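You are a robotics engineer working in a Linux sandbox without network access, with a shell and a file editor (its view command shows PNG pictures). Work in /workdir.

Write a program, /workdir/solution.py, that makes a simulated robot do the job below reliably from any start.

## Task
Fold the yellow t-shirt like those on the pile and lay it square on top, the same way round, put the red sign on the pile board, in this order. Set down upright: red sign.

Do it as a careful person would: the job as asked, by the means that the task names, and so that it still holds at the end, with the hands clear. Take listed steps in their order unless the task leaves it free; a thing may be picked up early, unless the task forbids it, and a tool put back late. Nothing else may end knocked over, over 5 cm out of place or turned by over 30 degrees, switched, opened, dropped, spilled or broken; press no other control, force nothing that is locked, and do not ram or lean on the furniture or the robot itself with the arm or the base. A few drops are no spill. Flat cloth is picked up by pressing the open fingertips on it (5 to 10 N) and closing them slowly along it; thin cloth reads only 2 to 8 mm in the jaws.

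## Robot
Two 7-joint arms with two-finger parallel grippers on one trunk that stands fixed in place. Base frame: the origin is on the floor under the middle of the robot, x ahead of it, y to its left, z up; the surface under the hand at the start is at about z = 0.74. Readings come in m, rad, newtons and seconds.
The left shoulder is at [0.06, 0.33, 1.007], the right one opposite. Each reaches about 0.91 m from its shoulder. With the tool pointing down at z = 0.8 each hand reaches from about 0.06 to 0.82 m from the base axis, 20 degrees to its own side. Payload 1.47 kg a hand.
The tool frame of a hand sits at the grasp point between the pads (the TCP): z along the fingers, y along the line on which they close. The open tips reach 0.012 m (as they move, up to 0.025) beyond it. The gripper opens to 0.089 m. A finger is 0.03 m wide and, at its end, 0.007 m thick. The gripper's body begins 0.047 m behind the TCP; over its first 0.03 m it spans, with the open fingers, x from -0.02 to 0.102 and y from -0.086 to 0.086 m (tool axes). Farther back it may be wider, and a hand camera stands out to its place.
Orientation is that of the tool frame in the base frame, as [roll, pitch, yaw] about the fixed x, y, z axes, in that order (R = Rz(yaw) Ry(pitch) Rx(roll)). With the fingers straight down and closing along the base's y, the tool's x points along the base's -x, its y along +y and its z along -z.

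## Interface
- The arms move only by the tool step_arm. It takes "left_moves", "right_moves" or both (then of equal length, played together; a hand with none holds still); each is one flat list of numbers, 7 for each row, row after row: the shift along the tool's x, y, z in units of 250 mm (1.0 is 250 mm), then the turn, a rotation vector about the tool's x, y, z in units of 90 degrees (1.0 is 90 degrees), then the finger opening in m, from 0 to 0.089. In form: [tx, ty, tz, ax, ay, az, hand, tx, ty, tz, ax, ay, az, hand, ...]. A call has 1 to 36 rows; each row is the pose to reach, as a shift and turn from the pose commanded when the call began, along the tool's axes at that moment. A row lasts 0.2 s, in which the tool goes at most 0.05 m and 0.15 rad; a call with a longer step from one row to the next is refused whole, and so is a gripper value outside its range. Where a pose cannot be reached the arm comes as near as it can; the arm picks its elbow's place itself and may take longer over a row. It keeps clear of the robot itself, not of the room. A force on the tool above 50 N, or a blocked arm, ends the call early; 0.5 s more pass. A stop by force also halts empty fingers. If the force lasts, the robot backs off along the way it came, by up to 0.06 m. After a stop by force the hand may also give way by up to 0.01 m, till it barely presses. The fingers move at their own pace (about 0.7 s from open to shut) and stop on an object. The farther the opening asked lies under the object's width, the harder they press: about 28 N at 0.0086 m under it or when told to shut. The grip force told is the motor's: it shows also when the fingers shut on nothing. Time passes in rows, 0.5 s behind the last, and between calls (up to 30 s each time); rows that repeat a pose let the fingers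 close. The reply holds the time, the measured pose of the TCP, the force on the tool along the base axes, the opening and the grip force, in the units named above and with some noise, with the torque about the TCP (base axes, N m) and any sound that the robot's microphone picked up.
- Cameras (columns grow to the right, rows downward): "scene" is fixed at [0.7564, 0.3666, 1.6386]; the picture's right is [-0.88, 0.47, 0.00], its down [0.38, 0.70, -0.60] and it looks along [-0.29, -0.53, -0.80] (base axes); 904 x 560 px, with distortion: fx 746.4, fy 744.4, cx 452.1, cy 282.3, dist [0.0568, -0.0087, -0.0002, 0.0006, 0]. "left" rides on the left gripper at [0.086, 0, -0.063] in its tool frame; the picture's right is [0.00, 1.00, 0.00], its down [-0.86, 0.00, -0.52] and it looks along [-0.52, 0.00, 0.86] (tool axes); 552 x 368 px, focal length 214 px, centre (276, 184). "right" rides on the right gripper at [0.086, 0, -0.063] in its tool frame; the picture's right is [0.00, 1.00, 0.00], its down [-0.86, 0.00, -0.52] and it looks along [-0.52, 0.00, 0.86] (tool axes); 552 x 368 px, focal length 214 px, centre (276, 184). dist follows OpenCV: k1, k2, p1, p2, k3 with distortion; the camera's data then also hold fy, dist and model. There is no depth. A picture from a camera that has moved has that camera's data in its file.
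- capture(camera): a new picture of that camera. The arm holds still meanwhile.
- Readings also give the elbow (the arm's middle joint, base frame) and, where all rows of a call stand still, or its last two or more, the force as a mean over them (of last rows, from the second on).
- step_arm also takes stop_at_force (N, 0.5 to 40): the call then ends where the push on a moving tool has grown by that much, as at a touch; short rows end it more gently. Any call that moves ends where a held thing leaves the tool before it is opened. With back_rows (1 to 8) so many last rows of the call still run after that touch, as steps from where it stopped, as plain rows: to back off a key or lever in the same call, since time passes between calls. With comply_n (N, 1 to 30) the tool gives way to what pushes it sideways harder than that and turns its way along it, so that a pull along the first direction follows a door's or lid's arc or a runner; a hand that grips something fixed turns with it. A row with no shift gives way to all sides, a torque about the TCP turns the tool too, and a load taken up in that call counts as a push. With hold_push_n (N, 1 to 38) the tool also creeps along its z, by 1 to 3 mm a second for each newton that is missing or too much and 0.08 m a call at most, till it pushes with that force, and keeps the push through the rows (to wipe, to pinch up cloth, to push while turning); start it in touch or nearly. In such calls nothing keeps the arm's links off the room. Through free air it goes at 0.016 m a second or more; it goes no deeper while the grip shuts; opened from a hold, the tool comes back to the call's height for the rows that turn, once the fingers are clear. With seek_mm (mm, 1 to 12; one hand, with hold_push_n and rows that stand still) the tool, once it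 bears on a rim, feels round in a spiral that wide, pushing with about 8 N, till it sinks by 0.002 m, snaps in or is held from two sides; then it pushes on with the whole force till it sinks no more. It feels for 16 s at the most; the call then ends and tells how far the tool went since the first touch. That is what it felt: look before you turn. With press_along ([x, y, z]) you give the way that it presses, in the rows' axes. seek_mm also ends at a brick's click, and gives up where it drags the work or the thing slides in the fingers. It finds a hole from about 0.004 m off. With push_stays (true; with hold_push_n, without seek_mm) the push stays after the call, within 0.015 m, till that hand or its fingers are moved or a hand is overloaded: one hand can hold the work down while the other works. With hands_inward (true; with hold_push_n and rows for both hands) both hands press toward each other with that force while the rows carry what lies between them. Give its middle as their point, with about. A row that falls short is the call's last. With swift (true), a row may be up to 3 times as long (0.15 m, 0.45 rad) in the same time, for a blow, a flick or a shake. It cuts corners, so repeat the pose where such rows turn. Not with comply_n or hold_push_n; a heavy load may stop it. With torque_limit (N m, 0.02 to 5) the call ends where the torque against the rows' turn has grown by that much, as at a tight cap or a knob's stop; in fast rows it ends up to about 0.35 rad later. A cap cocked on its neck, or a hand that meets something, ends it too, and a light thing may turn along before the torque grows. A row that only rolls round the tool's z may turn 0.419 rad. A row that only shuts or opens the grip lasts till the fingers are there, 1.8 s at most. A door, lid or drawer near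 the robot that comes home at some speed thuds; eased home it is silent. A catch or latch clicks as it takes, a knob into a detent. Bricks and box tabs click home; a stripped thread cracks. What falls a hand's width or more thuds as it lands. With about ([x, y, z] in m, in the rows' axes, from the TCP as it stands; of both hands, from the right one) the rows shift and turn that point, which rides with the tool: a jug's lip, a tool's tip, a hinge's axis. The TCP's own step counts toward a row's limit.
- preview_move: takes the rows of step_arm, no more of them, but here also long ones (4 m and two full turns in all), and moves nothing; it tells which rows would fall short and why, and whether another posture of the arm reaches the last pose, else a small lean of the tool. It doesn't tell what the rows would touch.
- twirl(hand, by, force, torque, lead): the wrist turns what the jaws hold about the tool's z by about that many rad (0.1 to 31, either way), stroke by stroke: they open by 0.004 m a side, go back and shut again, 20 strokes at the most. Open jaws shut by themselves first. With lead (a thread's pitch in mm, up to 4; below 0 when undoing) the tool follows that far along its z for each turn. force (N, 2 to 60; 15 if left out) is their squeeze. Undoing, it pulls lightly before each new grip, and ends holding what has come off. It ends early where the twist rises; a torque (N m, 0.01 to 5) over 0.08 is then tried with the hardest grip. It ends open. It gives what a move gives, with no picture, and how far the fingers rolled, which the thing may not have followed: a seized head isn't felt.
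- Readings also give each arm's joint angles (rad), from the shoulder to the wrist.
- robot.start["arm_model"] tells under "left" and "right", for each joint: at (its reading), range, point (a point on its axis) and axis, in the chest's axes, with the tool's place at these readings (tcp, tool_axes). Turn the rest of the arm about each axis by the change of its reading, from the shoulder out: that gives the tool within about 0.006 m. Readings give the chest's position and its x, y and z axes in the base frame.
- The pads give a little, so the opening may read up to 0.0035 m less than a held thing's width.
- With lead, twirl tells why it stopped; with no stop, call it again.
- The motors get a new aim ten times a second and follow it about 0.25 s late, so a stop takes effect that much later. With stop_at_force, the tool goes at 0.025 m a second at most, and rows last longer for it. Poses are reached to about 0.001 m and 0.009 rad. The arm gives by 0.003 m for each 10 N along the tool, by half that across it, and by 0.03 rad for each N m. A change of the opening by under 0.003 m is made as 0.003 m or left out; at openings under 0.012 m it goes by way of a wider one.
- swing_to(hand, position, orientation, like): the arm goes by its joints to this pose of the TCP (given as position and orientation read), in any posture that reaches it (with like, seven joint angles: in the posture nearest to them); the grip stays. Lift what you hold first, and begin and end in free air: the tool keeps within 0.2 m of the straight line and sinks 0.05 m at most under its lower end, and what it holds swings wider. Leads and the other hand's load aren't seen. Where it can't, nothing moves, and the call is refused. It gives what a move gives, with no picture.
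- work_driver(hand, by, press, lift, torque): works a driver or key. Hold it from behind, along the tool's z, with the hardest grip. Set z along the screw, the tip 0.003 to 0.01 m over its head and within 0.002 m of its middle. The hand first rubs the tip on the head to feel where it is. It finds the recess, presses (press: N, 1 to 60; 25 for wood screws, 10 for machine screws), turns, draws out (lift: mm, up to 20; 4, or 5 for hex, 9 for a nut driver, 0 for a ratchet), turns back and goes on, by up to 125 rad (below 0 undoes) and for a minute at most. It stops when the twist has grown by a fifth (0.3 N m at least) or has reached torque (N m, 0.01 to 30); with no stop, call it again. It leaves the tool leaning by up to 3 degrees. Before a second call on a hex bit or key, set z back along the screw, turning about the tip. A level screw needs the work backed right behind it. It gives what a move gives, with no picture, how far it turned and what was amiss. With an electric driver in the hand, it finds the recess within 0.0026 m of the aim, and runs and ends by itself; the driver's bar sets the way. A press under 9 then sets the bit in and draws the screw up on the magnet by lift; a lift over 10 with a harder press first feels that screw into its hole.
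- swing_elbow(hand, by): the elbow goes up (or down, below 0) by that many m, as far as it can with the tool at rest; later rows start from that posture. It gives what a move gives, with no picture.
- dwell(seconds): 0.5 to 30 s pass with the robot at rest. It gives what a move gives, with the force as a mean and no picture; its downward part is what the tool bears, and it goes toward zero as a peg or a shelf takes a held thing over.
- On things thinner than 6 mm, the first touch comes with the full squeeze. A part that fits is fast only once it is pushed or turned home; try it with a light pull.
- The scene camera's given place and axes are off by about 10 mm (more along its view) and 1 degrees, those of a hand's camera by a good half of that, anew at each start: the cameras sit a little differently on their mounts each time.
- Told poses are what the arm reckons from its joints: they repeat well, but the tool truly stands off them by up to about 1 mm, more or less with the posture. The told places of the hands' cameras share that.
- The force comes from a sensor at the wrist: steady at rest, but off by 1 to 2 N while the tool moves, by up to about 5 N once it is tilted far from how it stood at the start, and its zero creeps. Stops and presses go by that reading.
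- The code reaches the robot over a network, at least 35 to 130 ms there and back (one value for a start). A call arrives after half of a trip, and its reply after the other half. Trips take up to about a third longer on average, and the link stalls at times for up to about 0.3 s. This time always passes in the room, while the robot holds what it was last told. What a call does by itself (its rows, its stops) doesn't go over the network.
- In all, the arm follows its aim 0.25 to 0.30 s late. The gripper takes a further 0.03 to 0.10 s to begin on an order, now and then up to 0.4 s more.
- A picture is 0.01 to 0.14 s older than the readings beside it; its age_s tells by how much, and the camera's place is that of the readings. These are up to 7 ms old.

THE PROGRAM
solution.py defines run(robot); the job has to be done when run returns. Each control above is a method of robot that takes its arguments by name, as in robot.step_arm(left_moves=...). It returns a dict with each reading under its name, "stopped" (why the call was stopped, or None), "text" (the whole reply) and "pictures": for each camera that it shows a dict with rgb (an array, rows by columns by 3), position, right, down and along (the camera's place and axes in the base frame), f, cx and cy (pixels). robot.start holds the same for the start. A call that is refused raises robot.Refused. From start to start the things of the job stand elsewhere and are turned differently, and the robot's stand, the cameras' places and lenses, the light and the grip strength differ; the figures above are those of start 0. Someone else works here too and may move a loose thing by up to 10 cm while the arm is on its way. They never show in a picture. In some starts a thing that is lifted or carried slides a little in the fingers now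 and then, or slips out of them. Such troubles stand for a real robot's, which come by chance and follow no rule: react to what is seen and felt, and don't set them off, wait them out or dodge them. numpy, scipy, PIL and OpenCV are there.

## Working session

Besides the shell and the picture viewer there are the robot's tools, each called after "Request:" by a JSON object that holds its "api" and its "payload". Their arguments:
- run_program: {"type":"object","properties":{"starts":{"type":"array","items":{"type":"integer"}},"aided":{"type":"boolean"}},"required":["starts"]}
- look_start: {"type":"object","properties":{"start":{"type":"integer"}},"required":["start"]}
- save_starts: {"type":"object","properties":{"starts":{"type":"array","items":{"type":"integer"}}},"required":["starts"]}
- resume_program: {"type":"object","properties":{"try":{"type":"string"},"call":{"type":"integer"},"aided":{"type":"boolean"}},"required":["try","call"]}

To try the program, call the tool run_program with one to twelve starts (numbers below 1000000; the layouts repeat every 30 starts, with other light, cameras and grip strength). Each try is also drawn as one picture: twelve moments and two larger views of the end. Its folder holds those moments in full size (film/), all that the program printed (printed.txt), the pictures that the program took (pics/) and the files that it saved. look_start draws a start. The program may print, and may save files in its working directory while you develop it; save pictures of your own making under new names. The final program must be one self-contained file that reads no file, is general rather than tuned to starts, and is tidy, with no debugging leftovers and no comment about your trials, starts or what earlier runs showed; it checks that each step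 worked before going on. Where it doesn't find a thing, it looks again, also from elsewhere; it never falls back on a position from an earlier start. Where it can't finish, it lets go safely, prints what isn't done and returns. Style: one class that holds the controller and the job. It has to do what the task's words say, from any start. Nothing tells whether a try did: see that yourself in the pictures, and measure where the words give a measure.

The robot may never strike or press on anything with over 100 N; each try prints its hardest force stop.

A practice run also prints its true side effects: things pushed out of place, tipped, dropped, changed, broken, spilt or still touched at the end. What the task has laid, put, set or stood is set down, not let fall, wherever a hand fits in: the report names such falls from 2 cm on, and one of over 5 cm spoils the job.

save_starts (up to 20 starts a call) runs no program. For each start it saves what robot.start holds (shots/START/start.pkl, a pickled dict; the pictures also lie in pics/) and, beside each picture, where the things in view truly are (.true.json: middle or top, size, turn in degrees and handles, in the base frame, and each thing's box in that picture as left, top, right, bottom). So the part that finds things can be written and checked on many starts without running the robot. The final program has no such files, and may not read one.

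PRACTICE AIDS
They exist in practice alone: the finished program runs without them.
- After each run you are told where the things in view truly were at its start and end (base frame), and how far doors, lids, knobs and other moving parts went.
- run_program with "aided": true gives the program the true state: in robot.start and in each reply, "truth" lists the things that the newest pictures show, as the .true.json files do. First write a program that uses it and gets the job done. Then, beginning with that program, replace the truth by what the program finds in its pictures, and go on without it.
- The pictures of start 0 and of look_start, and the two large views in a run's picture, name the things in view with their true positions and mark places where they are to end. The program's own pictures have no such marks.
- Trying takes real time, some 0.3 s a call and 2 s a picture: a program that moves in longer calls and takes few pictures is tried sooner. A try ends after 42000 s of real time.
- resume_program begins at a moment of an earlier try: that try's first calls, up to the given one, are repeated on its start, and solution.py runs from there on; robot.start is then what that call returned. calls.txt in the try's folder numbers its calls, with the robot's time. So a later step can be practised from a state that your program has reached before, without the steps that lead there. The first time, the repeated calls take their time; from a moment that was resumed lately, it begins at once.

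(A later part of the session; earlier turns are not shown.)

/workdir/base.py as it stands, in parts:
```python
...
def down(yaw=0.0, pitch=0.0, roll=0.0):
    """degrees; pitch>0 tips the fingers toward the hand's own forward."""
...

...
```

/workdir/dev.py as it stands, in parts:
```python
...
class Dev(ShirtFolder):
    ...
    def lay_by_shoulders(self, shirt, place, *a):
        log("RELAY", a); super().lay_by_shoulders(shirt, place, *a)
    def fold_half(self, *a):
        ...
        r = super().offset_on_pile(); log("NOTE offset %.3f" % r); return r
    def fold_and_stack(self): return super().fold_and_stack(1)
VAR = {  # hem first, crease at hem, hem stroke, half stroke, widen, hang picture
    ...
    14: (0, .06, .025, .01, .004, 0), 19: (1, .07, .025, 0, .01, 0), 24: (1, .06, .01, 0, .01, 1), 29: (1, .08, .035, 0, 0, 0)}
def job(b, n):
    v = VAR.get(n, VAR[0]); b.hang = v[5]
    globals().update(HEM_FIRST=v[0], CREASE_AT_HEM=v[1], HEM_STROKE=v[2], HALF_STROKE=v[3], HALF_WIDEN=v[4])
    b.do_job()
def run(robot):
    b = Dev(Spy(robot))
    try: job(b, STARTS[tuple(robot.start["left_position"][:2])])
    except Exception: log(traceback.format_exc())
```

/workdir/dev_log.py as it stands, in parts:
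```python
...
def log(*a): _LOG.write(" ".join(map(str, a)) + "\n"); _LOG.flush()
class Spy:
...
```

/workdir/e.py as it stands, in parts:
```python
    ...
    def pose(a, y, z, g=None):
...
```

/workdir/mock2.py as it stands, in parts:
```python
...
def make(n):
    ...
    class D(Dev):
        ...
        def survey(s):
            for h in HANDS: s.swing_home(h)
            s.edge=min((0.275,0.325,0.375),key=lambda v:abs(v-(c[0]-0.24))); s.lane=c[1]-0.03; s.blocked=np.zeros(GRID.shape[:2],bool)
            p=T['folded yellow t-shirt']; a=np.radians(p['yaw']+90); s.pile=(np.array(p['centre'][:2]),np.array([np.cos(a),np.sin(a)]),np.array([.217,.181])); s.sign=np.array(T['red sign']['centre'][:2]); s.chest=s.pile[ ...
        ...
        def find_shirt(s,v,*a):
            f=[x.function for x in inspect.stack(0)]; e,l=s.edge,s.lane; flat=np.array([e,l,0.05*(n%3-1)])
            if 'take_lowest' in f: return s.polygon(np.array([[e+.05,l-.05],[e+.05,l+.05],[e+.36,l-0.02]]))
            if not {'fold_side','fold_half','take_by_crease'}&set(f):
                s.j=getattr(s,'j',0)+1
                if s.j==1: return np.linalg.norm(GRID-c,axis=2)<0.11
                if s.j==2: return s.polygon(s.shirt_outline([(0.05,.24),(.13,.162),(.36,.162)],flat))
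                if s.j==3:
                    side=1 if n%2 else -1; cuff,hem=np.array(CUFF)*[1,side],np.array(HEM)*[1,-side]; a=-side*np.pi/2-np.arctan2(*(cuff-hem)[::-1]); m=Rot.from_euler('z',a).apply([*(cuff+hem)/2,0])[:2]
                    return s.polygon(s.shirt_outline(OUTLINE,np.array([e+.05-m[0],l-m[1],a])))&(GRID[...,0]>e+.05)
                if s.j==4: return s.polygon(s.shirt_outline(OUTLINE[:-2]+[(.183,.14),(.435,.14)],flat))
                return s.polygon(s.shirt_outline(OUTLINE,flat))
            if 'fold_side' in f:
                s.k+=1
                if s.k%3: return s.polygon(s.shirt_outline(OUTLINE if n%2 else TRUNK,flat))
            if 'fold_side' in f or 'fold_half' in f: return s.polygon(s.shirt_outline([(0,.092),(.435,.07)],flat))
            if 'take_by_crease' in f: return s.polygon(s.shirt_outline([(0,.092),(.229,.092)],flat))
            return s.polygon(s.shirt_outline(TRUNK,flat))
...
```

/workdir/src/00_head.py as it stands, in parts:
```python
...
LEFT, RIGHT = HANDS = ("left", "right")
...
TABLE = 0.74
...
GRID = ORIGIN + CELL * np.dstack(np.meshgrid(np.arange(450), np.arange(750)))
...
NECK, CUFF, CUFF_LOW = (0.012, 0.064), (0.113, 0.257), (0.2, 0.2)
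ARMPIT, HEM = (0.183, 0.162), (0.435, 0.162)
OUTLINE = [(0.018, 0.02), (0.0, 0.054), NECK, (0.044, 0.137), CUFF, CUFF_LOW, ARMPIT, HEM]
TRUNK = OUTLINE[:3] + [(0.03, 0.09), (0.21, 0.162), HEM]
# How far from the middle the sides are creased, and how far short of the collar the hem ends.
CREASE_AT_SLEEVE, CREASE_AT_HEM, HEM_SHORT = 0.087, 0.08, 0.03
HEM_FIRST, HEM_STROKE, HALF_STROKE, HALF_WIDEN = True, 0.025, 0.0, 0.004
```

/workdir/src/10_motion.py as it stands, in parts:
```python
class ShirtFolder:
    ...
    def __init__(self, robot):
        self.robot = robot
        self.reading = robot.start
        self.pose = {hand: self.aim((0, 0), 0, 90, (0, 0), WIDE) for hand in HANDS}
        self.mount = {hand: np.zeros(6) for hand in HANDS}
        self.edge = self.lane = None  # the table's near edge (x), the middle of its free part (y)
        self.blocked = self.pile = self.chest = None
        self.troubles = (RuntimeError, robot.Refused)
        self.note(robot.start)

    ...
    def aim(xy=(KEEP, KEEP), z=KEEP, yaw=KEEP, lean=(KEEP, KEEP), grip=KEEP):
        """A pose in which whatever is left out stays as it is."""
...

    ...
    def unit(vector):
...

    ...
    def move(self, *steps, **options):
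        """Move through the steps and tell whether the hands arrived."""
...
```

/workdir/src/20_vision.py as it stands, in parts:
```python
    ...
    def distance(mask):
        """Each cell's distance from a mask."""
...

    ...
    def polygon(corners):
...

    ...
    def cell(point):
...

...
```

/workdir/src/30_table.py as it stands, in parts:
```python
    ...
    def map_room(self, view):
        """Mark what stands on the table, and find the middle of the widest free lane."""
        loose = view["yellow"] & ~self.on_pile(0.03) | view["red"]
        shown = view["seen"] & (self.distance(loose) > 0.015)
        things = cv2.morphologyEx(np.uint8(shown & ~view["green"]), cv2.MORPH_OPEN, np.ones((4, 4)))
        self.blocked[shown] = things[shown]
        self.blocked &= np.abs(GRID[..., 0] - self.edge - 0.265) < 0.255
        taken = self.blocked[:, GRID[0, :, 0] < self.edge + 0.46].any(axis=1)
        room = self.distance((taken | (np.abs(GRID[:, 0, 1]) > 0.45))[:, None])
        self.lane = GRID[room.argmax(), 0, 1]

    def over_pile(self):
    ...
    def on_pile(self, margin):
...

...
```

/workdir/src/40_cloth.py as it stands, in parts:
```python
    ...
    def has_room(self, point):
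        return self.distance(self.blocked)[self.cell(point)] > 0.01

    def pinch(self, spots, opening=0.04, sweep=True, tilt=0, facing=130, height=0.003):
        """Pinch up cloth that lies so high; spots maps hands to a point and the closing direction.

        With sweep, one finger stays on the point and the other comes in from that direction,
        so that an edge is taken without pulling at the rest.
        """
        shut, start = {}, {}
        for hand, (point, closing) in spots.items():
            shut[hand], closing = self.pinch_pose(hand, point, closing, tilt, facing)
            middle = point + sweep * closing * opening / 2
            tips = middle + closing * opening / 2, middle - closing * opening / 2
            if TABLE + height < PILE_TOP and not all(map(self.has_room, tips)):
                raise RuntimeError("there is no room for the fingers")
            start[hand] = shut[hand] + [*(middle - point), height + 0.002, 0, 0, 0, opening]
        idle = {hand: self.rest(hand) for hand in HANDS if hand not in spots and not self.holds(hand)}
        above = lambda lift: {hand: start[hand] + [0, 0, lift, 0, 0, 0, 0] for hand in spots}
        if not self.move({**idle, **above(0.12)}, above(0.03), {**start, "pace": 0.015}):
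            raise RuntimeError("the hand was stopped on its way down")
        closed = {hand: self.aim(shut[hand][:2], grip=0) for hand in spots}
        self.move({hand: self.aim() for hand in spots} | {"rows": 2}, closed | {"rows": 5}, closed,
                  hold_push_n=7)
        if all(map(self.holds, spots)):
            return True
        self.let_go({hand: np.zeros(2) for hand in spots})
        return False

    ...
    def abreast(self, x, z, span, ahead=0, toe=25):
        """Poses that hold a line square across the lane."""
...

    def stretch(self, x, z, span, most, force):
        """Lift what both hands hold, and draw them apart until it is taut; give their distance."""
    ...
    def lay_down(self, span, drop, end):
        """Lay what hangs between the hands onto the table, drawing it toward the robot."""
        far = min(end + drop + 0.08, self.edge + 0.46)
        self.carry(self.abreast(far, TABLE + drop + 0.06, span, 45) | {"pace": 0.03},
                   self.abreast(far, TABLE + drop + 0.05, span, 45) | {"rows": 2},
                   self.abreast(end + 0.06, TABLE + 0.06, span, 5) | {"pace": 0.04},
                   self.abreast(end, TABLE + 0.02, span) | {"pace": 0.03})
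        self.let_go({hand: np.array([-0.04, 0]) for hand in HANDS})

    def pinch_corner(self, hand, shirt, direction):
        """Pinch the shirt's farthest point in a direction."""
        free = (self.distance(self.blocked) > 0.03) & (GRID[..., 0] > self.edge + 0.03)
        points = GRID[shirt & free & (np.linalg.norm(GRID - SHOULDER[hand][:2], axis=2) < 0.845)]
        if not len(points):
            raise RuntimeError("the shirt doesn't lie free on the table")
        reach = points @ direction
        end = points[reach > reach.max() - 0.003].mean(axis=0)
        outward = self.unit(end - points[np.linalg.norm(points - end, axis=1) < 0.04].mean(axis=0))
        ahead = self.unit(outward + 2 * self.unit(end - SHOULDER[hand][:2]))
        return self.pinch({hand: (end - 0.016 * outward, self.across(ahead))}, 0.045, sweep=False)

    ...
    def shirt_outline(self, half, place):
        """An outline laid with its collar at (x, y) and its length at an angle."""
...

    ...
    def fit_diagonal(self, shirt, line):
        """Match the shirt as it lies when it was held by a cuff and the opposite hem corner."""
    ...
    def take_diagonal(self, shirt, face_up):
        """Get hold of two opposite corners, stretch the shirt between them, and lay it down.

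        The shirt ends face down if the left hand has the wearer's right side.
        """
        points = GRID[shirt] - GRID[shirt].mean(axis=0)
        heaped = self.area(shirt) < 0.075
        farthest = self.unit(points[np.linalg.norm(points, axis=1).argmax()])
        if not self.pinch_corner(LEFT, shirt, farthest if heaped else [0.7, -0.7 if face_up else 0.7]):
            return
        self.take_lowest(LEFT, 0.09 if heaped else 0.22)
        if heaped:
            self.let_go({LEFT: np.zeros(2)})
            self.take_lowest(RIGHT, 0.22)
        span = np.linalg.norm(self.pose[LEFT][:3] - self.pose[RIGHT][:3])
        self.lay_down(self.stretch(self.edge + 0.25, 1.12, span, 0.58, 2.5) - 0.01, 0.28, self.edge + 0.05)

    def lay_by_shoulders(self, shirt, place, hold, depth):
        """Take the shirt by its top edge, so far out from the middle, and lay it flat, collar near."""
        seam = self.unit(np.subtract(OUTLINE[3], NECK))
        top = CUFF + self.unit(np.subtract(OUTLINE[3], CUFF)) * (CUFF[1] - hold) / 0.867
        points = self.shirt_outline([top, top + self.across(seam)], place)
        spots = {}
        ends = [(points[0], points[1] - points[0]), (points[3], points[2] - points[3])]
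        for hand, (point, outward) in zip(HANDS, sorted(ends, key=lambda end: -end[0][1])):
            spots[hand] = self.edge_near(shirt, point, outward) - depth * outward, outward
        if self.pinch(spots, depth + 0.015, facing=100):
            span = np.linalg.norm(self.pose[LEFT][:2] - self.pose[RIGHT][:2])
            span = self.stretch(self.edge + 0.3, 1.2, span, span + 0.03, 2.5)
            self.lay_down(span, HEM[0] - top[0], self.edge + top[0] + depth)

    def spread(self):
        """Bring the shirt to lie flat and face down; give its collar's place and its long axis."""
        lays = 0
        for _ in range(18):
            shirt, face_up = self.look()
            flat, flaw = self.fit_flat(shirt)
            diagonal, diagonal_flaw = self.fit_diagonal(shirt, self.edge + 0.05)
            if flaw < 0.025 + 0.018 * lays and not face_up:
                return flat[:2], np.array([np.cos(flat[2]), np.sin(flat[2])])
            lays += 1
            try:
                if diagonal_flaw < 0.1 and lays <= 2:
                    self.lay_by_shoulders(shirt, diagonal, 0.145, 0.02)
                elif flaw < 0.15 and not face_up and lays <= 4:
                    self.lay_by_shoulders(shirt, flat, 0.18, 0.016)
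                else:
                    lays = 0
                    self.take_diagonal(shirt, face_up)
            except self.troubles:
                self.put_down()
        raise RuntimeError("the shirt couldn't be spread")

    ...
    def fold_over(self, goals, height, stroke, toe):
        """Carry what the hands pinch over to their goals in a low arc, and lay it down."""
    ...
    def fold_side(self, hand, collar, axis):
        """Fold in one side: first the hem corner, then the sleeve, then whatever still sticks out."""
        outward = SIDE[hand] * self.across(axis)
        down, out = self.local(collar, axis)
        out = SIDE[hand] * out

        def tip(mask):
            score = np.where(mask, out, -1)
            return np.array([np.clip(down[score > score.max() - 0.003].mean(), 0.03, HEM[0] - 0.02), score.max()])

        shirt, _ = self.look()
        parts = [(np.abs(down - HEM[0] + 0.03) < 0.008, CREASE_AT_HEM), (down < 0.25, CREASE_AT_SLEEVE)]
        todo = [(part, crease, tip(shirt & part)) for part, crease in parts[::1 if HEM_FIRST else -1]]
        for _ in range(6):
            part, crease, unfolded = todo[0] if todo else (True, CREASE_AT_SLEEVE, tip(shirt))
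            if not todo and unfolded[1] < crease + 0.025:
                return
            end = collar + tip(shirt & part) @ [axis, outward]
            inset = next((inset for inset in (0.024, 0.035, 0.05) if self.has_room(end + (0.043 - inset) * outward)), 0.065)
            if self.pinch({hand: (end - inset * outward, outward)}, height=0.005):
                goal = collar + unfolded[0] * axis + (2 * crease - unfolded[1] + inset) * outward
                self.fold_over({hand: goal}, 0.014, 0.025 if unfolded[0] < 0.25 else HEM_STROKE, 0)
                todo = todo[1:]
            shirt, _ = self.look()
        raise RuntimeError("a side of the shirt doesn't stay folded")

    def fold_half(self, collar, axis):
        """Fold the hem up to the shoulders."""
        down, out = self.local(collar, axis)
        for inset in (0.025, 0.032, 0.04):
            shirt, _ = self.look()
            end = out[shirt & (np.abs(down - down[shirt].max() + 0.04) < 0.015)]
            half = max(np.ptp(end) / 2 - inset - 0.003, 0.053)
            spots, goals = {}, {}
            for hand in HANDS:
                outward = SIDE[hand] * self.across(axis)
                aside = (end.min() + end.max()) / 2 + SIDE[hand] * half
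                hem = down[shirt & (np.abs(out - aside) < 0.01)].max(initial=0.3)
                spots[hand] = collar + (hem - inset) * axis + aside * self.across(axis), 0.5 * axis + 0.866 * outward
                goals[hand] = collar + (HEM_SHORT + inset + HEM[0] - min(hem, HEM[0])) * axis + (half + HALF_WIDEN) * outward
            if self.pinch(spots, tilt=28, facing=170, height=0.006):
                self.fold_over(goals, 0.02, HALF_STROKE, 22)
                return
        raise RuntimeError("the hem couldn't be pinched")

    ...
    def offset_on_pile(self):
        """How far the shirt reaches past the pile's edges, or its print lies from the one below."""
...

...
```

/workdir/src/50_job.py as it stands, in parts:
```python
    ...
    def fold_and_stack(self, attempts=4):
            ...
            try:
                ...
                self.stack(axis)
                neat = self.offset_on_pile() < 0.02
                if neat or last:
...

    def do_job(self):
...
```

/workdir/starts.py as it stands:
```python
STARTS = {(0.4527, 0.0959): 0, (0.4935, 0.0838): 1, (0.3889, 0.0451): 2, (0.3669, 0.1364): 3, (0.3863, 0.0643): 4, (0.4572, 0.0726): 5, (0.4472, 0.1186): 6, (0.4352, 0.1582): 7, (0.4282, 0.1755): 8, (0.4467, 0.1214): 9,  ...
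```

```bash
cd /workdir && cp -r src /tmp/src_011 && python - <<'E'
import re
def sub(f,a,b):
    s=open(f).read(); assert s.count(a)==1,(f,a,s.count(a)); open(f,'w').write(s.replace(a,b))
H,T,C,J='src/00_head.py','src/30_table.py','src/40_cloth.py','src/50_job.py'
sub(H,'ARMPIT, HEM = (0.183, 0.162), (0.435, 0.162)','ARMPIT, HEM = (0.183, 0.156), (0.435, 0.153)')
sub(H,'TRUNK = OUTLINE[:3] + [(0.03, 0.09), (0.21, 0.162), HEM]','TRUNK = OUTLINE[:4] + [(0.1, 0.19), ARMPIT, HEM]')
sub(H,'0.087, 0.08, 0.03\nHEM_FIRST, HEM_STROKE, HALF_STROKE, HALF_WIDEN = True, 0.025, 0.0, 0.004\n','0.087, 0.068, 0.036\n')
sub(T,'''        taken = self.blocked[:, GRID[0, :, 0] < self.edge + 0.46].any(axis=1)
        room = self.distance((taken | (np.abs(GRID[:, 0, 1]) > 0.45))[:, None])
        self.lane = GRID[room.argmax(), 0, 1]
''','''        # The pile's board is flat; anything else may be tall and overhang its foot.
        tall = self.blocked & ~self.on_pile(0.15)
        self.room = np.minimum(self.distance(self.blocked) - 0.01, self.distance(tall) - 0.035)
        taken = (self.room[:, GRID[0, :, 0] < self.edge + 0.46] < 0).any(axis=1)
        width = self.distance((taken | (np.abs(GRID[:, 0, 1]) > 0.45))[:, None])
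        self.lane = GRID[width.argmax(), 0, 1]
''')
sub('src/10_motion.py','self.blocked = self.pile = self.chest = None','self.blocked = self.room = self.pile = self.chest = None')
sub(C,'return self.distance(self.blocked)[self.cell(point)] > 0.01','return self.room[self.cell(point)] > 0')
sub(C,'''        if not self.move({**idle, **above(0.12)}, above(0.03), {**start, "pace": 0.015}):
            raise RuntimeError("the hand was stopped on its way down")
        closed = {hand: self.aim(shut[hand][:2], grip=0) for hand in spots}
        self.move({hand: self.aim() for hand in spots} | {"rows": 2}, closed | {"rows": 5}, closed,
                  hold_push_n=7)
        if all(map(self.holds, spots)):
            return True
''','''        if not self.move({**idle, **above(0.12)}, above(0.06)):
            raise RuntimeError("the hand was stopped on its way down")
        self.move(start, stop_at_force=8)
        if any(self.pose[hand][2] > start[hand][2] + 0.018 for hand in spots):
            self.move(above(0.12))
            return False
        closed = {hand: self.aim(shut[hand][:2], grip=0) for hand in spots}
        self.move({hand: self.aim() for hand in spots} | {"rows": 2}, closed | {"rows": 5}, closed,
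                  hold_push_n=7)
        if all(map(self.holds, spots)):
            return True
''')
sub(C,'self.abreast(end + 0.06, TABLE + 0.06, span, 5)','self.abreast(end + 0.065, TABLE + 0.07, span, 5)')
sub(C,'free = (self.distance(self.blocked) > 0.03) & (GRID[..., 0] > self.edge + 0.03)','free = (self.room > 0.02) & (GRID[..., 0] > self.edge + 0.03)')
sub(C,'0.28, self.edge + 0.05)','0.28, self.edge + 0.04)')
sub(C,'self.fit_diagonal(shirt, self.edge + 0.05)','self.fit_diagonal(shirt, self.edge + 0.04)')
sub(C,'''        if self.pinch(spots, depth + 0.015, facing=100):
            span = np.linalg.norm(self.pose[LEFT][:2] - self.pose[RIGHT][:2])
            span = self.stretch(self.edge + 0.3, 1.2, span, span + 0.03, 2.5)
            self.lay_down(span, HEM[0] - top[0], self.edge + top[0] + depth)
''','''        if not self.pinch(spots, depth + 0.015, facing=100):
            return False
        span = np.linalg.norm(self.pose[LEFT][:2] - self.pose[RIGHT][:2])
        span = self.stretch(self.edge + 0.3, 1.2, span, span + 0.03, 2.5)
        self.lay_down(span, HEM[0] - top[0], self.edge + top[0] + depth)
        return True

    def shoulders_flat(self, shirt, place):
        top = self.polygon(self.shirt_outline(OUTLINE[:4] + [ARMPIT], place))
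        return self.distance(shirt)[top].max() < 0.018
''')
sub(C,'''        lays = 0
        for _ in range(18):''','''        lays, gripped = 0, True
        for _ in range(24):''')
sub(C,'if flaw < 0.025 + 0.018 * lays and not face_up:','if flaw < 0.022 + 0.01 * lays and not face_up and self.shoulders_flat(shirt, flat):')
sub(C,'''                    self.lay_by_shoulders(shirt, diagonal, 0.145, 0.02)
                elif flaw < 0.15 and not face_up and lays <= 4:
                    self.lay_by_shoulders(shirt, flat, 0.18, 0.016)
''','''                    gripped = self.lay_by_shoulders(shirt, diagonal, 0.145, 0.02 if gripped else 0.026)
                elif flaw < 0.14 and not face_up and lays <= 4:
                    gripped = self.lay_by_shoulders(shirt, flat, *((0.18, 0.016) if gripped else (0.165, 0.024)))
''')
sub(C,'''        parts = [(np.abs(down - HEM[0] + 0.03) < 0.008, CREASE_AT_HEM), (down < 0.25, CREASE_AT_SLEEVE)]
        todo = [(part, crease, tip(shirt & part)) for part, crease in parts[::1 if HEM_FIRST else -1]]
        for _ in range(6):
''','''        parts = [(np.abs(down - HEM[0] + 0.03) < 0.008, CREASE_AT_HEM),
                 (np.abs(down - CUFF[0] - 0.015) < 0.02, CREASE_AT_SLEEVE)]
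        todo = [(part, crease, tip(shirt & part)) for part, crease in parts]
        misses = 0
        for _ in range(7):
''')
sub(C,'''            inset = next((inset for inset in (0.024, 0.035, 0.05) if self.has_room(end + (0.043 - inset) * outward)), 0.065)
''','''            inset = 0.024 + 0.008 * misses
            while inset < 0.09 and not self.has_room(end + (0.043 - inset) * outward):
                inset += 0.005
            misses += 1
''')
sub(C,'''                self.fold_over({hand: goal}, 0.014, 0.025 if unfolded[0] < 0.25 else HEM_STROKE, 0)
                todo = todo[1:]
''','''                self.fold_over({hand: goal}, 0.014, 0.025, 0)
                todo, misses = todo[1:], 0
''')
sub(C,'''            end = out[shirt & (np.abs(down - down[shirt].max() + 0.04) < 0.015)]
            half = max(np.ptp(end) / 2 - inset - 0.003, 0.053)
''','''            end = out[shirt & (np.abs(down - down[shirt].max() + 0.035) < 0.008)]
            half = max(np.ptp(end) / 2 - inset - 0.003, 0.044)
''')
sub(C,'0.5 * axis + 0.866 * outward','self.unit(axis + outward)')
sub(C,'(half + HALF_WIDEN) * outward','half * outward')
sub(C,'''tilt=28, facing=170, height=0.006):
                self.fold_over(goals, 0.02, HALF_STROKE, 22)''','''tilt=40, facing=170, height=0.006):
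                self.fold_over(goals, 0.02, 0, 32)''')
sub(J,'self.offset_on_pile() < 0.02','self.offset_on_pile() < 0.015 + 0.003 * attempt')
s=open('dev.py').read()
s=s[:s.index('VAR = {')].replace('super().fold_and_stack(1)','super().fold_and_stack(2)').replace('log("RELAY", a); super()','log("RELAY", a); return super()')+'''def job(b, n):
    b.do_job()
def run(robot):
    b = Dev(Spy(robot))
    try: job(b, STARTS.get(tuple(robot.start["left_position"][:2])))
    except Exception: log(traceback.format_exc())
'''
open('dev.py','w').write(s)
sub('mock2.py',"s.blocked=np.zeros(GRID.shape[:2],bool)","s.blocked=np.zeros(GRID.shape[:2],bool); s.room=np.ones(GRID.shape[:2])")
sub('mock2.py',"[(0,.092),(.435,.07)]","[(0,.092),(.435,.06)]")
E
sh build.sh; python mock2.py 0 1 2 3 8 11 19 24
```

```text
0 251 0.009 pinch/pinch/fold_half 0.638 let_go/let_go/fold_over 
1 253 0.009 pinch/pinch/fold_half 0.638 carry/carry/stack 
2 249 0.009 pinch/pinch/fold_half 0.638 carry/carry/stack 
3 255 0.009 pinch/pinch/fold_half 0.638 let_go/let_go/fold_over 
8 252 0.009 pinch/pinch/fold_half 0.638 carry/carry/stretch 
11 252 0.009 pinch/pinch/fold_half 0.638 carry/carry/stack 
19 253 0.009 pinch/pinch/fold_half 0.638 let_go/let_go/fold_over 
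24 248 0.009 pinch/pinch/fold_half 0.638 carry/carry/take_lowest 
set()
```

Request:
{"api": "run_program", "payload": {"starts": [4,5,6,8,9,10,13,15,16,17,18,20], "aided": true}}

```text
start 4: the program ran to its end; ended at 750 s after 316 calls; force stops 0; side effects: none; picture: runs/012_start4/film.png
truly, at the start (base frame, m): yellow t-shirt middle [0.511, 0.078, 0.774], its own corners (two of the hem, then the upper outer ends) [[0.57, 0.084, 0.742], [0.529, 0.079, 0.741], [0.474, 0.176, 0.741], [0.557, 0.002, 0.741]], the middle of its top edge [0.418, 0.085, 0.741], 20% lying open; red sign middle [0.345, -0.258, 0.758], turned -111.0 degrees; pile board top [0.595, -0.318, 0.749], turned -100.0 degrees; folded yellow t-shirt middle [0.641, -0.321, 0.78], turned -99.0 degrees; pile board middle [0.595, -0.318, 0.744], turned -100.0 degrees; folded yellow t-shirt middle [0.635, -0.327, 0.759], turned -102.0 degrees; label printer plug middle [0.902, -0.22, 0.995], turned 90.0 degrees
truly, at the end (base frame, m): yellow t-shirt middle [0.626, -0.319, 0.805], its own corners (two of the hem, then the upper outer ends) [[0.722, -0.317, 0.798], [0.708, -0.358, 0.806], [0.657, -0.266, 0.807], [0.62, -0.378, 0.809]], the middle of its top edge [0.741, -0.329, 0.792], 25% lying open; red sign middle [0.46, -0.302, 0.767], turned -99.0 degrees; folded yellow t-shirt middle [0.641, -0.32, 0.78], turned -99.0 degrees; pile board middle [0.595, -0.318, 0.744], turned -100.0 degrees; folded yellow t-shirt middle [0.635, -0.326, 0.759], turned -102.0 degrees; shirt basket middle [0.658, 0.424, 0.765], turned -83.0 degrees

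start 5: the program ran to its end; ended at 740 s after 325 calls; force stops 0; side effects: none; picture: runs/012_start5/film.png
truly, at the start (base frame, m): yellow t-shirt middle [0.511, 0.078, 0.774], its own corners (two of the hem, then the upper outer ends) [[0.57, 0.084, 0.742], [0.529, 0.079, 0.741], [0.474, 0.176, 0.741], [0.557, 0.002, 0.741]], the middle of its top edge [0.418, 0.085, 0.741], 20% lying open; red sign middle [0.347, -0.24, 0.758], turned -90.0 degrees; pile board top [0.554, -0.324, 0.749], turned -90.0 degrees; folded yellow t-shirt middle [0.6, -0.319, 0.78], turned -89.0 degrees; pile board middle [0.554, -0.324, 0.744], turned -90.0 degrees; folded yellow t-shirt middle [0.595, -0.325, 0.759], turned -91.0 degrees
truly, at the end (base frame, m): yellow t-shirt middle [0.588, -0.319, 0.805], its own corners (two of the hem, then the upper outer ends) [[0.691, -0.302, 0.795], [0.693, -0.349, 0.795], [0.609, -0.268, 0.805], [0.614, -0.373, 0.808]], the middle of its top edge [0.693, -0.314, 0.797], 24% lying open; red sign middle [0.423, -0.327, 0.767], turned -88.0 degrees; folded yellow t-shirt middle [0.6, -0.319, 0.78], turned -89.0 degrees; pile board middle [0.554, -0.324, 0.744], turned -90.0 degrees; folded yellow t-shirt middle [0.594, -0.325, 0.759], turned -91.0 degrees; shirt basket middle [0.648, 0.396, 0.765], turned -96.0 degrees

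start 6: the program ran to its end; ended at 1055 s after 433 calls; force stops 0; side effects: none; picture: runs/012_start6/film.png
truly, at the start (base frame, m): yellow t-shirt middle [0.511, 0.078, 0.774], its own corners (two of the hem, then the upper outer ends) [[0.57, 0.084, 0.742], [0.529, 0.079, 0.741], [0.474, 0.176, 0.741], [0.557, 0.002, 0.741]], the middle of its top edge [0.418, 0.085, 0.741], 20% lying open; red sign middle [0.346, -0.245, 0.758], turned -94.0 degrees; pile board top [0.611, -0.306, 0.749], turned -104.0 degrees; folded yellow t-shirt middle [0.657, -0.313, 0.78], turned -103.0 degrees; pile board middle [0.611, -0.306, 0.744], turned -104.0 degrees; shirt basket middle [0.537, 0.432, 0.765], turned -101.0 degrees
truly, at the end (base frame, m): yellow t-shirt middle [0.65, -0.308, 0.804], its own corners (two of the hem, then the upper outer ends) [[0.759, -0.231, 0.762], [0.702, -0.379, 0.801], [0.693, -0.275, 0.809], [0.636, -0.352, 0.82]], the middle of its top edge [0.76, -0.359, 0.792], 31% lying open; red sign middle [0.486, -0.267, 0.767], turned -104.0 degrees; shirt basket middle [0.537, 0.432, 0.765], turned -101.0 degrees; folded yellow t-shirt middle [0.657, -0.312, 0.78], turned -103.0 degrees; pile board middle [0.611, -0.306, 0.744], turned -104.0 degrees; folded yellow t-shirt middle [0.65, -0.317, 0.759], turned -105.0 degrees

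start 8: the program ran to its end; ended at 972 s after 413 calls; force stops 0; side effects: none; picture: runs/012_start8/film.png
truly, at the start (base frame, m): yellow t-shirt middle [0.611, 0.128, 0.774], its own corners (two of the hem, then the upper outer ends) [[0.67, 0.134, 0.742], [0.629, 0.129, 0.741], [0.574, 0.226, 0.741], [0.657, 0.052, 0.741]], the middle of its top edge [0.518, 0.135, 0.741], 20% lying open; red sign middle [0.447, -0.19, 0.758], turned -90.0 degrees; pile board top [0.709, -0.239, 0.749], turned -92.0 degrees; shirt basket middle [0.655, 0.425, 0.765], turned -105.0 degrees; pile board middle [0.709, -0.239, 0.744], turned -92.0 degrees; folded yellow t-shirt middle [0.756, -0.236, 0.78], turned -91.0 degrees; folded yellow t-shirt middle [0.75, -0.241, 0.759], turned -94.0 degrees
truly, at the end (base frame, m): yellow t-shirt middle [0.752, -0.23, 0.804], its own corners (two of the hem, then the upper outer ends) [[0.835, -0.196, 0.797], [0.839, -0.285, 0.8], [0.793, -0.198, 0.806], [0.779, -0.275, 0.811]], the middle of its top edge [0.869, -0.206, 0.791], 29% lying open; red sign middle [0.579, -0.243, 0.767], turned -91.0 degrees; shirt basket middle [0.655, 0.425, 0.765], turned -105.0 degrees; folded yellow t-shirt middle [0.754, -0.235, 0.78], turned -91.0 degrees; pile board middle [0.709, -0.239, 0.744], turned -92.0 degrees; folded yellow t-shirt middle [0.749, -0.241, 0.759], turned -94.0 degrees

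start 9: the program ran to its end; ended at 872 s after 323 calls; force stops 0; side effects: yellow tee on the floor; picture: runs/012_start9/film.png
truly, at the start (base frame, m): yellow t-shirt middle [0.519, 0.082, 0.774], its own corners (two of the hem, then the upper outer ends) [[0.46, 0.076, 0.742], [0.501, 0.081, 0.741], [0.556, -0.016, 0.741], [0.473, 0.158, 0.741]], the middle of its top edge [0.612, 0.075, 0.741], 21% lying open; red sign middle [0.348, -0.274, 0.758], turned -78.0 degrees; pile board top [0.598, -0.327, 0.749], turned -85.0 degrees; shirt basket middle [0.669, 0.378, 0.765], turned -87.0 degrees; folded yellow t-shirt middle [0.644, -0.318, 0.78], turned -84.0 degrees; pile board middle [0.598, -0.327, 0.744], turned -85.0 degrees; folded yellow t-shirt middle [0.639, -0.324, 0.759], turned -87.0 degrees
truly, at the end (base frame, m): red sign middle [0.358, -0.49, 0.758], turned -90.0 degrees; pile board top [0.598, -0.327, 0.749], turned -85.0 degrees; folded yellow t-shirt middle [0.644, -0.318, 0.78], turned -84.0 degrees; pile board middle [0.598, -0.327, 0.744], turned -85.0 degrees; folded yellow t-shirt middle [0.639, -0.324, 0.759], turned -87.0 degrees; shirt basket middle [0.669, 0.378, 0.765], turned -87.0 degrees

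start 10: the program ran to its end; ended at 833 s after 345 calls; force stops 0; side effects: none; picture: runs/012_start10/film.png
truly, at the start (base frame, m): yellow t-shirt middle [0.561, 0.178, 0.774], its own corners (two of the hem, then the upper outer ends) [[0.62, 0.184, 0.742], [0.579, 0.179, 0.741], [0.524, 0.276, 0.741], [0.607, 0.102, 0.741]], the middle of its top edge [0.468, 0.185, 0.741], 20% lying open; red sign middle [0.395, -0.172, 0.758], turned -98.0 degrees; pile board top [0.642, -0.213, 0.749], turned -93.0 degrees; pile board middle [0.642, -0.213, 0.744], turned -93.0 degrees; folded yellow t-shirt middle [0.688, -0.211, 0.78], turned -92.0 degrees; folded yellow t-shirt middle [0.682, -0.217, 0.759], turned -95.0 degrees
truly, at the end (base frame, m): yellow t-shirt middle [0.682, -0.207, 0.803], its own corners (two of the hem, then the upper outer ends) [[0.765, -0.199, 0.813], [0.774, -0.253, 0.796], [0.711, -0.147, 0.804], [0.7, -0.262, 0.804]], the middle of its top edge [0.796, -0.196, 0.793], 27% lying open; red sign middle [0.513, -0.203, 0.767], turned -92.0 degrees; folded yellow t-shirt middle [0.687, -0.211, 0.78], turned -92.0 degrees; pile board middle [0.642, -0.213, 0.744], turned -93.0 degrees; folded yellow t-shirt middle [0.682, -0.217, 0.759], turned -95.0 degrees; shirt basket middle [0.727, 0.556, 0.765], turned -87.0 degrees

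start 13: the program ran to its end; ended at 777 s after 335 calls; force stops 0; side effects: none; picture: runs/012_start13/film.png
truly, at the start (base frame, m): yellow t-shirt middle [0.519, 0.082, 0.774], its own corners (two of the hem, then the upper outer ends) [[0.46, 0.076, 0.742], [0.501, 0.081, 0.741], [0.556, -0.016, 0.741], [0.473, 0.158, 0.741]], the middle of its top edge [0.612, 0.075, 0.741], 21% lying open; red sign middle [0.346, -0.237, 0.758], turned -101.0 degrees; pile board top [0.565, -0.318, 0.749], turned -91.0 degrees; folded yellow t-shirt middle [0.611, -0.314, 0.78], turned -90.0 degrees; pile board middle [0.565, -0.318, 0.744], turned -91.0 degrees; folded yellow t-shirt middle [0.606, -0.32, 0.759], turned -92.0 degrees
truly, at the end (base frame, m): yellow t-shirt middle [0.605, -0.311, 0.805], its own corners (two of the hem, then the upper outer ends) [[0.726, -0.264, 0.792], [0.701, -0.34, 0.801], [0.607, -0.342, 0.799], [0.617, -0.355, 0.805]], the middle of its top edge [0.716, -0.322, 0.796], 27% lying open; red sign middle [0.437, -0.311, 0.767], turned -90.0 degrees; folded yellow t-shirt middle [0.611, -0.313, 0.78], turned -90.0 degrees; pile board middle [0.565, -0.318, 0.744], turned -91.0 degrees; folded yellow t-shirt middle [0.606, -0.32, 0.759], turned -92.0 degrees; shirt basket middle [0.628, 0.363, 0.765], turned -99.0 degrees

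start 15: the program ran to its end; ended at 575 s after 227 calls; force stops 0; side effects: none; picture: runs/012_start15/film.png
truly, at the start (base frame, m): yellow t-shirt middle [0.519, 0.082, 0.774], its own corners (two of the hem, then the upper outer ends) [[0.46, 0.076, 0.742], [0.501, 0.081, 0.741], [0.556, -0.016, 0.741], [0.473, 0.158, 0.741]], the middle of its top edge [0.612, 0.075, 0.741], 21% lying open; red sign middle [0.347, -0.24, 0.758], turned -90.0 degrees; pile board top [0.604, -0.286, 0.749], turned -86.0 degrees; pile board middle [0.604, -0.286, 0.744], turned -86.0 degrees; folded yellow t-shirt middle [0.65, -0.278, 0.78], turned -85.0 degrees; folded yellow t-shirt middle [0.645, -0.284, 0.759], turned -87.0 degrees
truly, at the end (base frame, m): yellow t-shirt middle [0.441, 0.17, 0.757], its own corners (two of the hem, then the upper outer ends) [[0.633, 0.13, 0.752], [0.533, 0.148, 0.761], [0.316, 0.171, 0.762], [0.587, 0.1, 0.741]], the middle of its top edge [0.339, 0.121, 0.742], 33% lying open; red sign middle [0.356, -0.415, 0.758], turned -90.0 degrees; pile board top [0.604, -0.286, 0.749], turned -86.0 degrees; folded yellow t-shirt middle [0.65, -0.278, 0.78], turned -85.0 degrees; folded yellow t-shirt middle [0.645, -0.284, 0.759], turned -87.0 degrees; pile board middle [0.604, -0.286, 0.744], turned -86.0 degrees

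start 16: the program ran to its end; ended at 30 s after 19 calls; force stops 0; side effects: none; picture: runs/012_start16/film.png
truly, at the start (base frame, m): yellow t-shirt middle [0.511, 0.078, 0.774], its own corners (two of the hem, then the upper outer ends) [[0.57, 0.084, 0.742], [0.529, 0.079, 0.741], [0.474, 0.176, 0.741], [0.557, 0.002, 0.741]], the middle of its top edge [0.418, 0.085, 0.741], 20% lying open; red sign middle [0.347, -0.24, 0.758], turned -90.0 degrees; pile board top [0.587, -0.293, 0.749], turned -87.0 degrees; folded yellow t-shirt middle [0.633, -0.285, 0.78], turned -86.0 degrees; pile board middle [0.587, -0.293, 0.744], turned -87.0 degrees; folded yellow t-shirt middle [0.627, -0.291, 0.759], turned -88.0 degrees
truly, at the end (base frame, m): yellow t-shirt middle [0.511, 0.078, 0.774], its own corners (two of the hem, then the upper outer ends) [[0.57, 0.084, 0.742], [0.529, 0.079, 0.741], [0.474, 0.176, 0.741], [0.557, 0.002, 0.741]], the middle of its top edge [0.418, 0.085, 0.741], 20% lying open; red sign middle [0.347, -0.24, 0.758], turned -90.0 degrees; pile board top [0.587, -0.293, 0.749], turned -87.0 degrees; folded yellow t-shirt middle [0.633, -0.285, 0.78], turned -86.0 degrees; folded yellow t-shirt middle [0.627, -0.291, 0.759], turned -88.0 degrees; pile board middle [0.587, -0.293, 0.744], turned -87.0 degrees; shirt basket middle [0.688, 0.449, 0.765], turned -104.0 degrees

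start 17: the program ran to its end; ended at 983 s after 405 calls; force stops 0; side effects: none; picture: runs/012_start17/film.png
truly, at the start (base frame, m): yellow t-shirt middle [0.561, 0.078, 0.774], its own corners (two of the hem, then the upper outer ends) [[0.62, 0.084, 0.742], [0.579, 0.079, 0.741], [0.524, 0.176, 0.741], [0.607, 0.002, 0.741]], the middle of its top edge [0.468, 0.085, 0.741], 20% lying open; red sign middle [0.398, -0.265, 0.758], turned -65.0 degrees; pile board top [0.639, -0.325, 0.749], turned -87.0 degrees; pile board middle [0.639, -0.325, 0.744], turned -87.0 degrees; folded yellow t-shirt middle [0.685, -0.317, 0.78], turned -85.0 degrees; folded yellow t-shirt middle [0.679, -0.324, 0.759], turned -88.0 degrees
truly, at the end (base frame, m): yellow t-shirt middle [0.671, -0.316, 0.807], its own corners (two of the hem, then the upper outer ends) [[0.744, -0.255, 0.799], [0.767, -0.344, 0.794], [0.689, -0.261, 0.819], [0.661, -0.369, 0.81]], the middle of its top edge [0.775, -0.288, 0.792], 25% lying open; red sign middle [0.506, -0.348, 0.767], turned -85.0 degrees; shirt basket middle [0.628, 0.455, 0.765], turned -103.0 degrees; folded yellow t-shirt middle [0.683, -0.317, 0.78], turned -85.0 degrees; pile board middle [0.639, -0.325, 0.744], turned -87.0 degrees; folded yellow t-shirt middle [0.679, -0.324, 0.759], turned -88.0 degrees

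start 18: the program ran to its end; ended at 1047 s after 397 calls; force stops 0; side effects: none; picture: runs/012_start18/film.png
truly, at the start (base frame, m): yellow t-shirt middle [0.511, 0.078, 0.774], its own corners (two of the hem, then the upper outer ends) [[0.57, 0.084, 0.742], [0.529, 0.079, 0.741], [0.474, 0.176, 0.741], [0.557, 0.002, 0.741]], the middle of its top edge [0.418, 0.085, 0.741], 20% lying open; red sign middle [0.347, -0.24, 0.758], turned -90.0 degrees; pile board top [0.582, -0.327, 0.749], turned -71.0 degrees; folded yellow t-shirt middle [0.624, -0.308, 0.78], turned -70.0 degrees; pile board middle [0.582, -0.327, 0.744], turned -71.0 degrees; folded yellow t-shirt middle [0.62, -0.315, 0.759], turned -72.0 degrees; shirt basket middle [0.549, 0.364, 0.765], turned -71.0 degrees
truly, at the end (base frame, m): yellow t-shirt middle [0.618, 0.028, 0.751], its own corners (two of the hem, then the upper outer ends) [[0.827, 0.119, 0.745], [0.781, 0.033, 0.753], [0.492, -0.186, 0.749], [0.647, 0.196, 0.741]], the middle of its top edge [0.451, 0.056, 0.742], 58% lying open; red sign middle [0.358, -0.49, 0.758], turned -90.0 degrees; pile board top [0.582, -0.327, 0.749], turned -71.0 degrees; shirt basket middle [0.549, 0.364, 0.765], turned -71.0 degrees; folded yellow t-shirt middle [0.624, -0.308, 0.78], turned -70.0 degrees; pile board middle [0.582, -0.327, 0.744], turned -71.0 degrees; folded yellow t-shirt middle [0.62, -0.315, 0.759], turned -72.0 degrees

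start 20: the program ran to its end; ended at 1110 s after 421 calls; force stops 0; side effects: none; picture: runs/012_start20/film.png
truly, at the start (base frame, m): yellow t-shirt middle [0.569, 0.082, 0.774], its own corners (two of the hem, then the upper outer ends) [[0.51, 0.076, 0.742], [0.551, 0.081, 0.741], [0.606, -0.016, 0.741], [0.523, 0.158, 0.741]], the middle of its top edge [0.662, 0.075, 0.741], 21% lying open; red sign middle [0.397, -0.24, 0.758], turned -90.0 degrees; pile board top [0.615, -0.328, 0.749], turned -82.0 degrees; folded yellow t-shirt middle [0.66, -0.317, 0.78], turned -81.0 degrees; pile board middle [0.615, -0.328, 0.744], turned -82.0 degrees; folded yellow t-shirt middle [0.656, -0.324, 0.759], turned -84.0 degrees
truly, at the end (base frame, m): yellow t-shirt middle [0.452, 0.135, 0.746], its own corners (two of the hem, then the upper outer ends) [[0.289, 0.228, 0.62], [0.403, 0.023, 0.742], [0.663, 0.086, 0.75], [0.523, 0.183, 0.771]], the middle of its top edge [0.501, 0.066, 0.744], 38% lying open; pile board top [0.615, -0.328, 0.749], turned -82.0 degrees; folded yellow t-shirt middle [0.66, -0.318, 0.78], turned -81.0 degrees; folded yellow t-shirt middle [0.656, -0.324, 0.759], turned -84.0 degrees; pile board middle [0.615, -0.328, 0.744], turned -82.0 degrees; shirt basket middle [0.689, 0.417, 0.765], turned -96.0 degrees; bobbin winder cord middle [1.047, -0.056, 0.897]
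```

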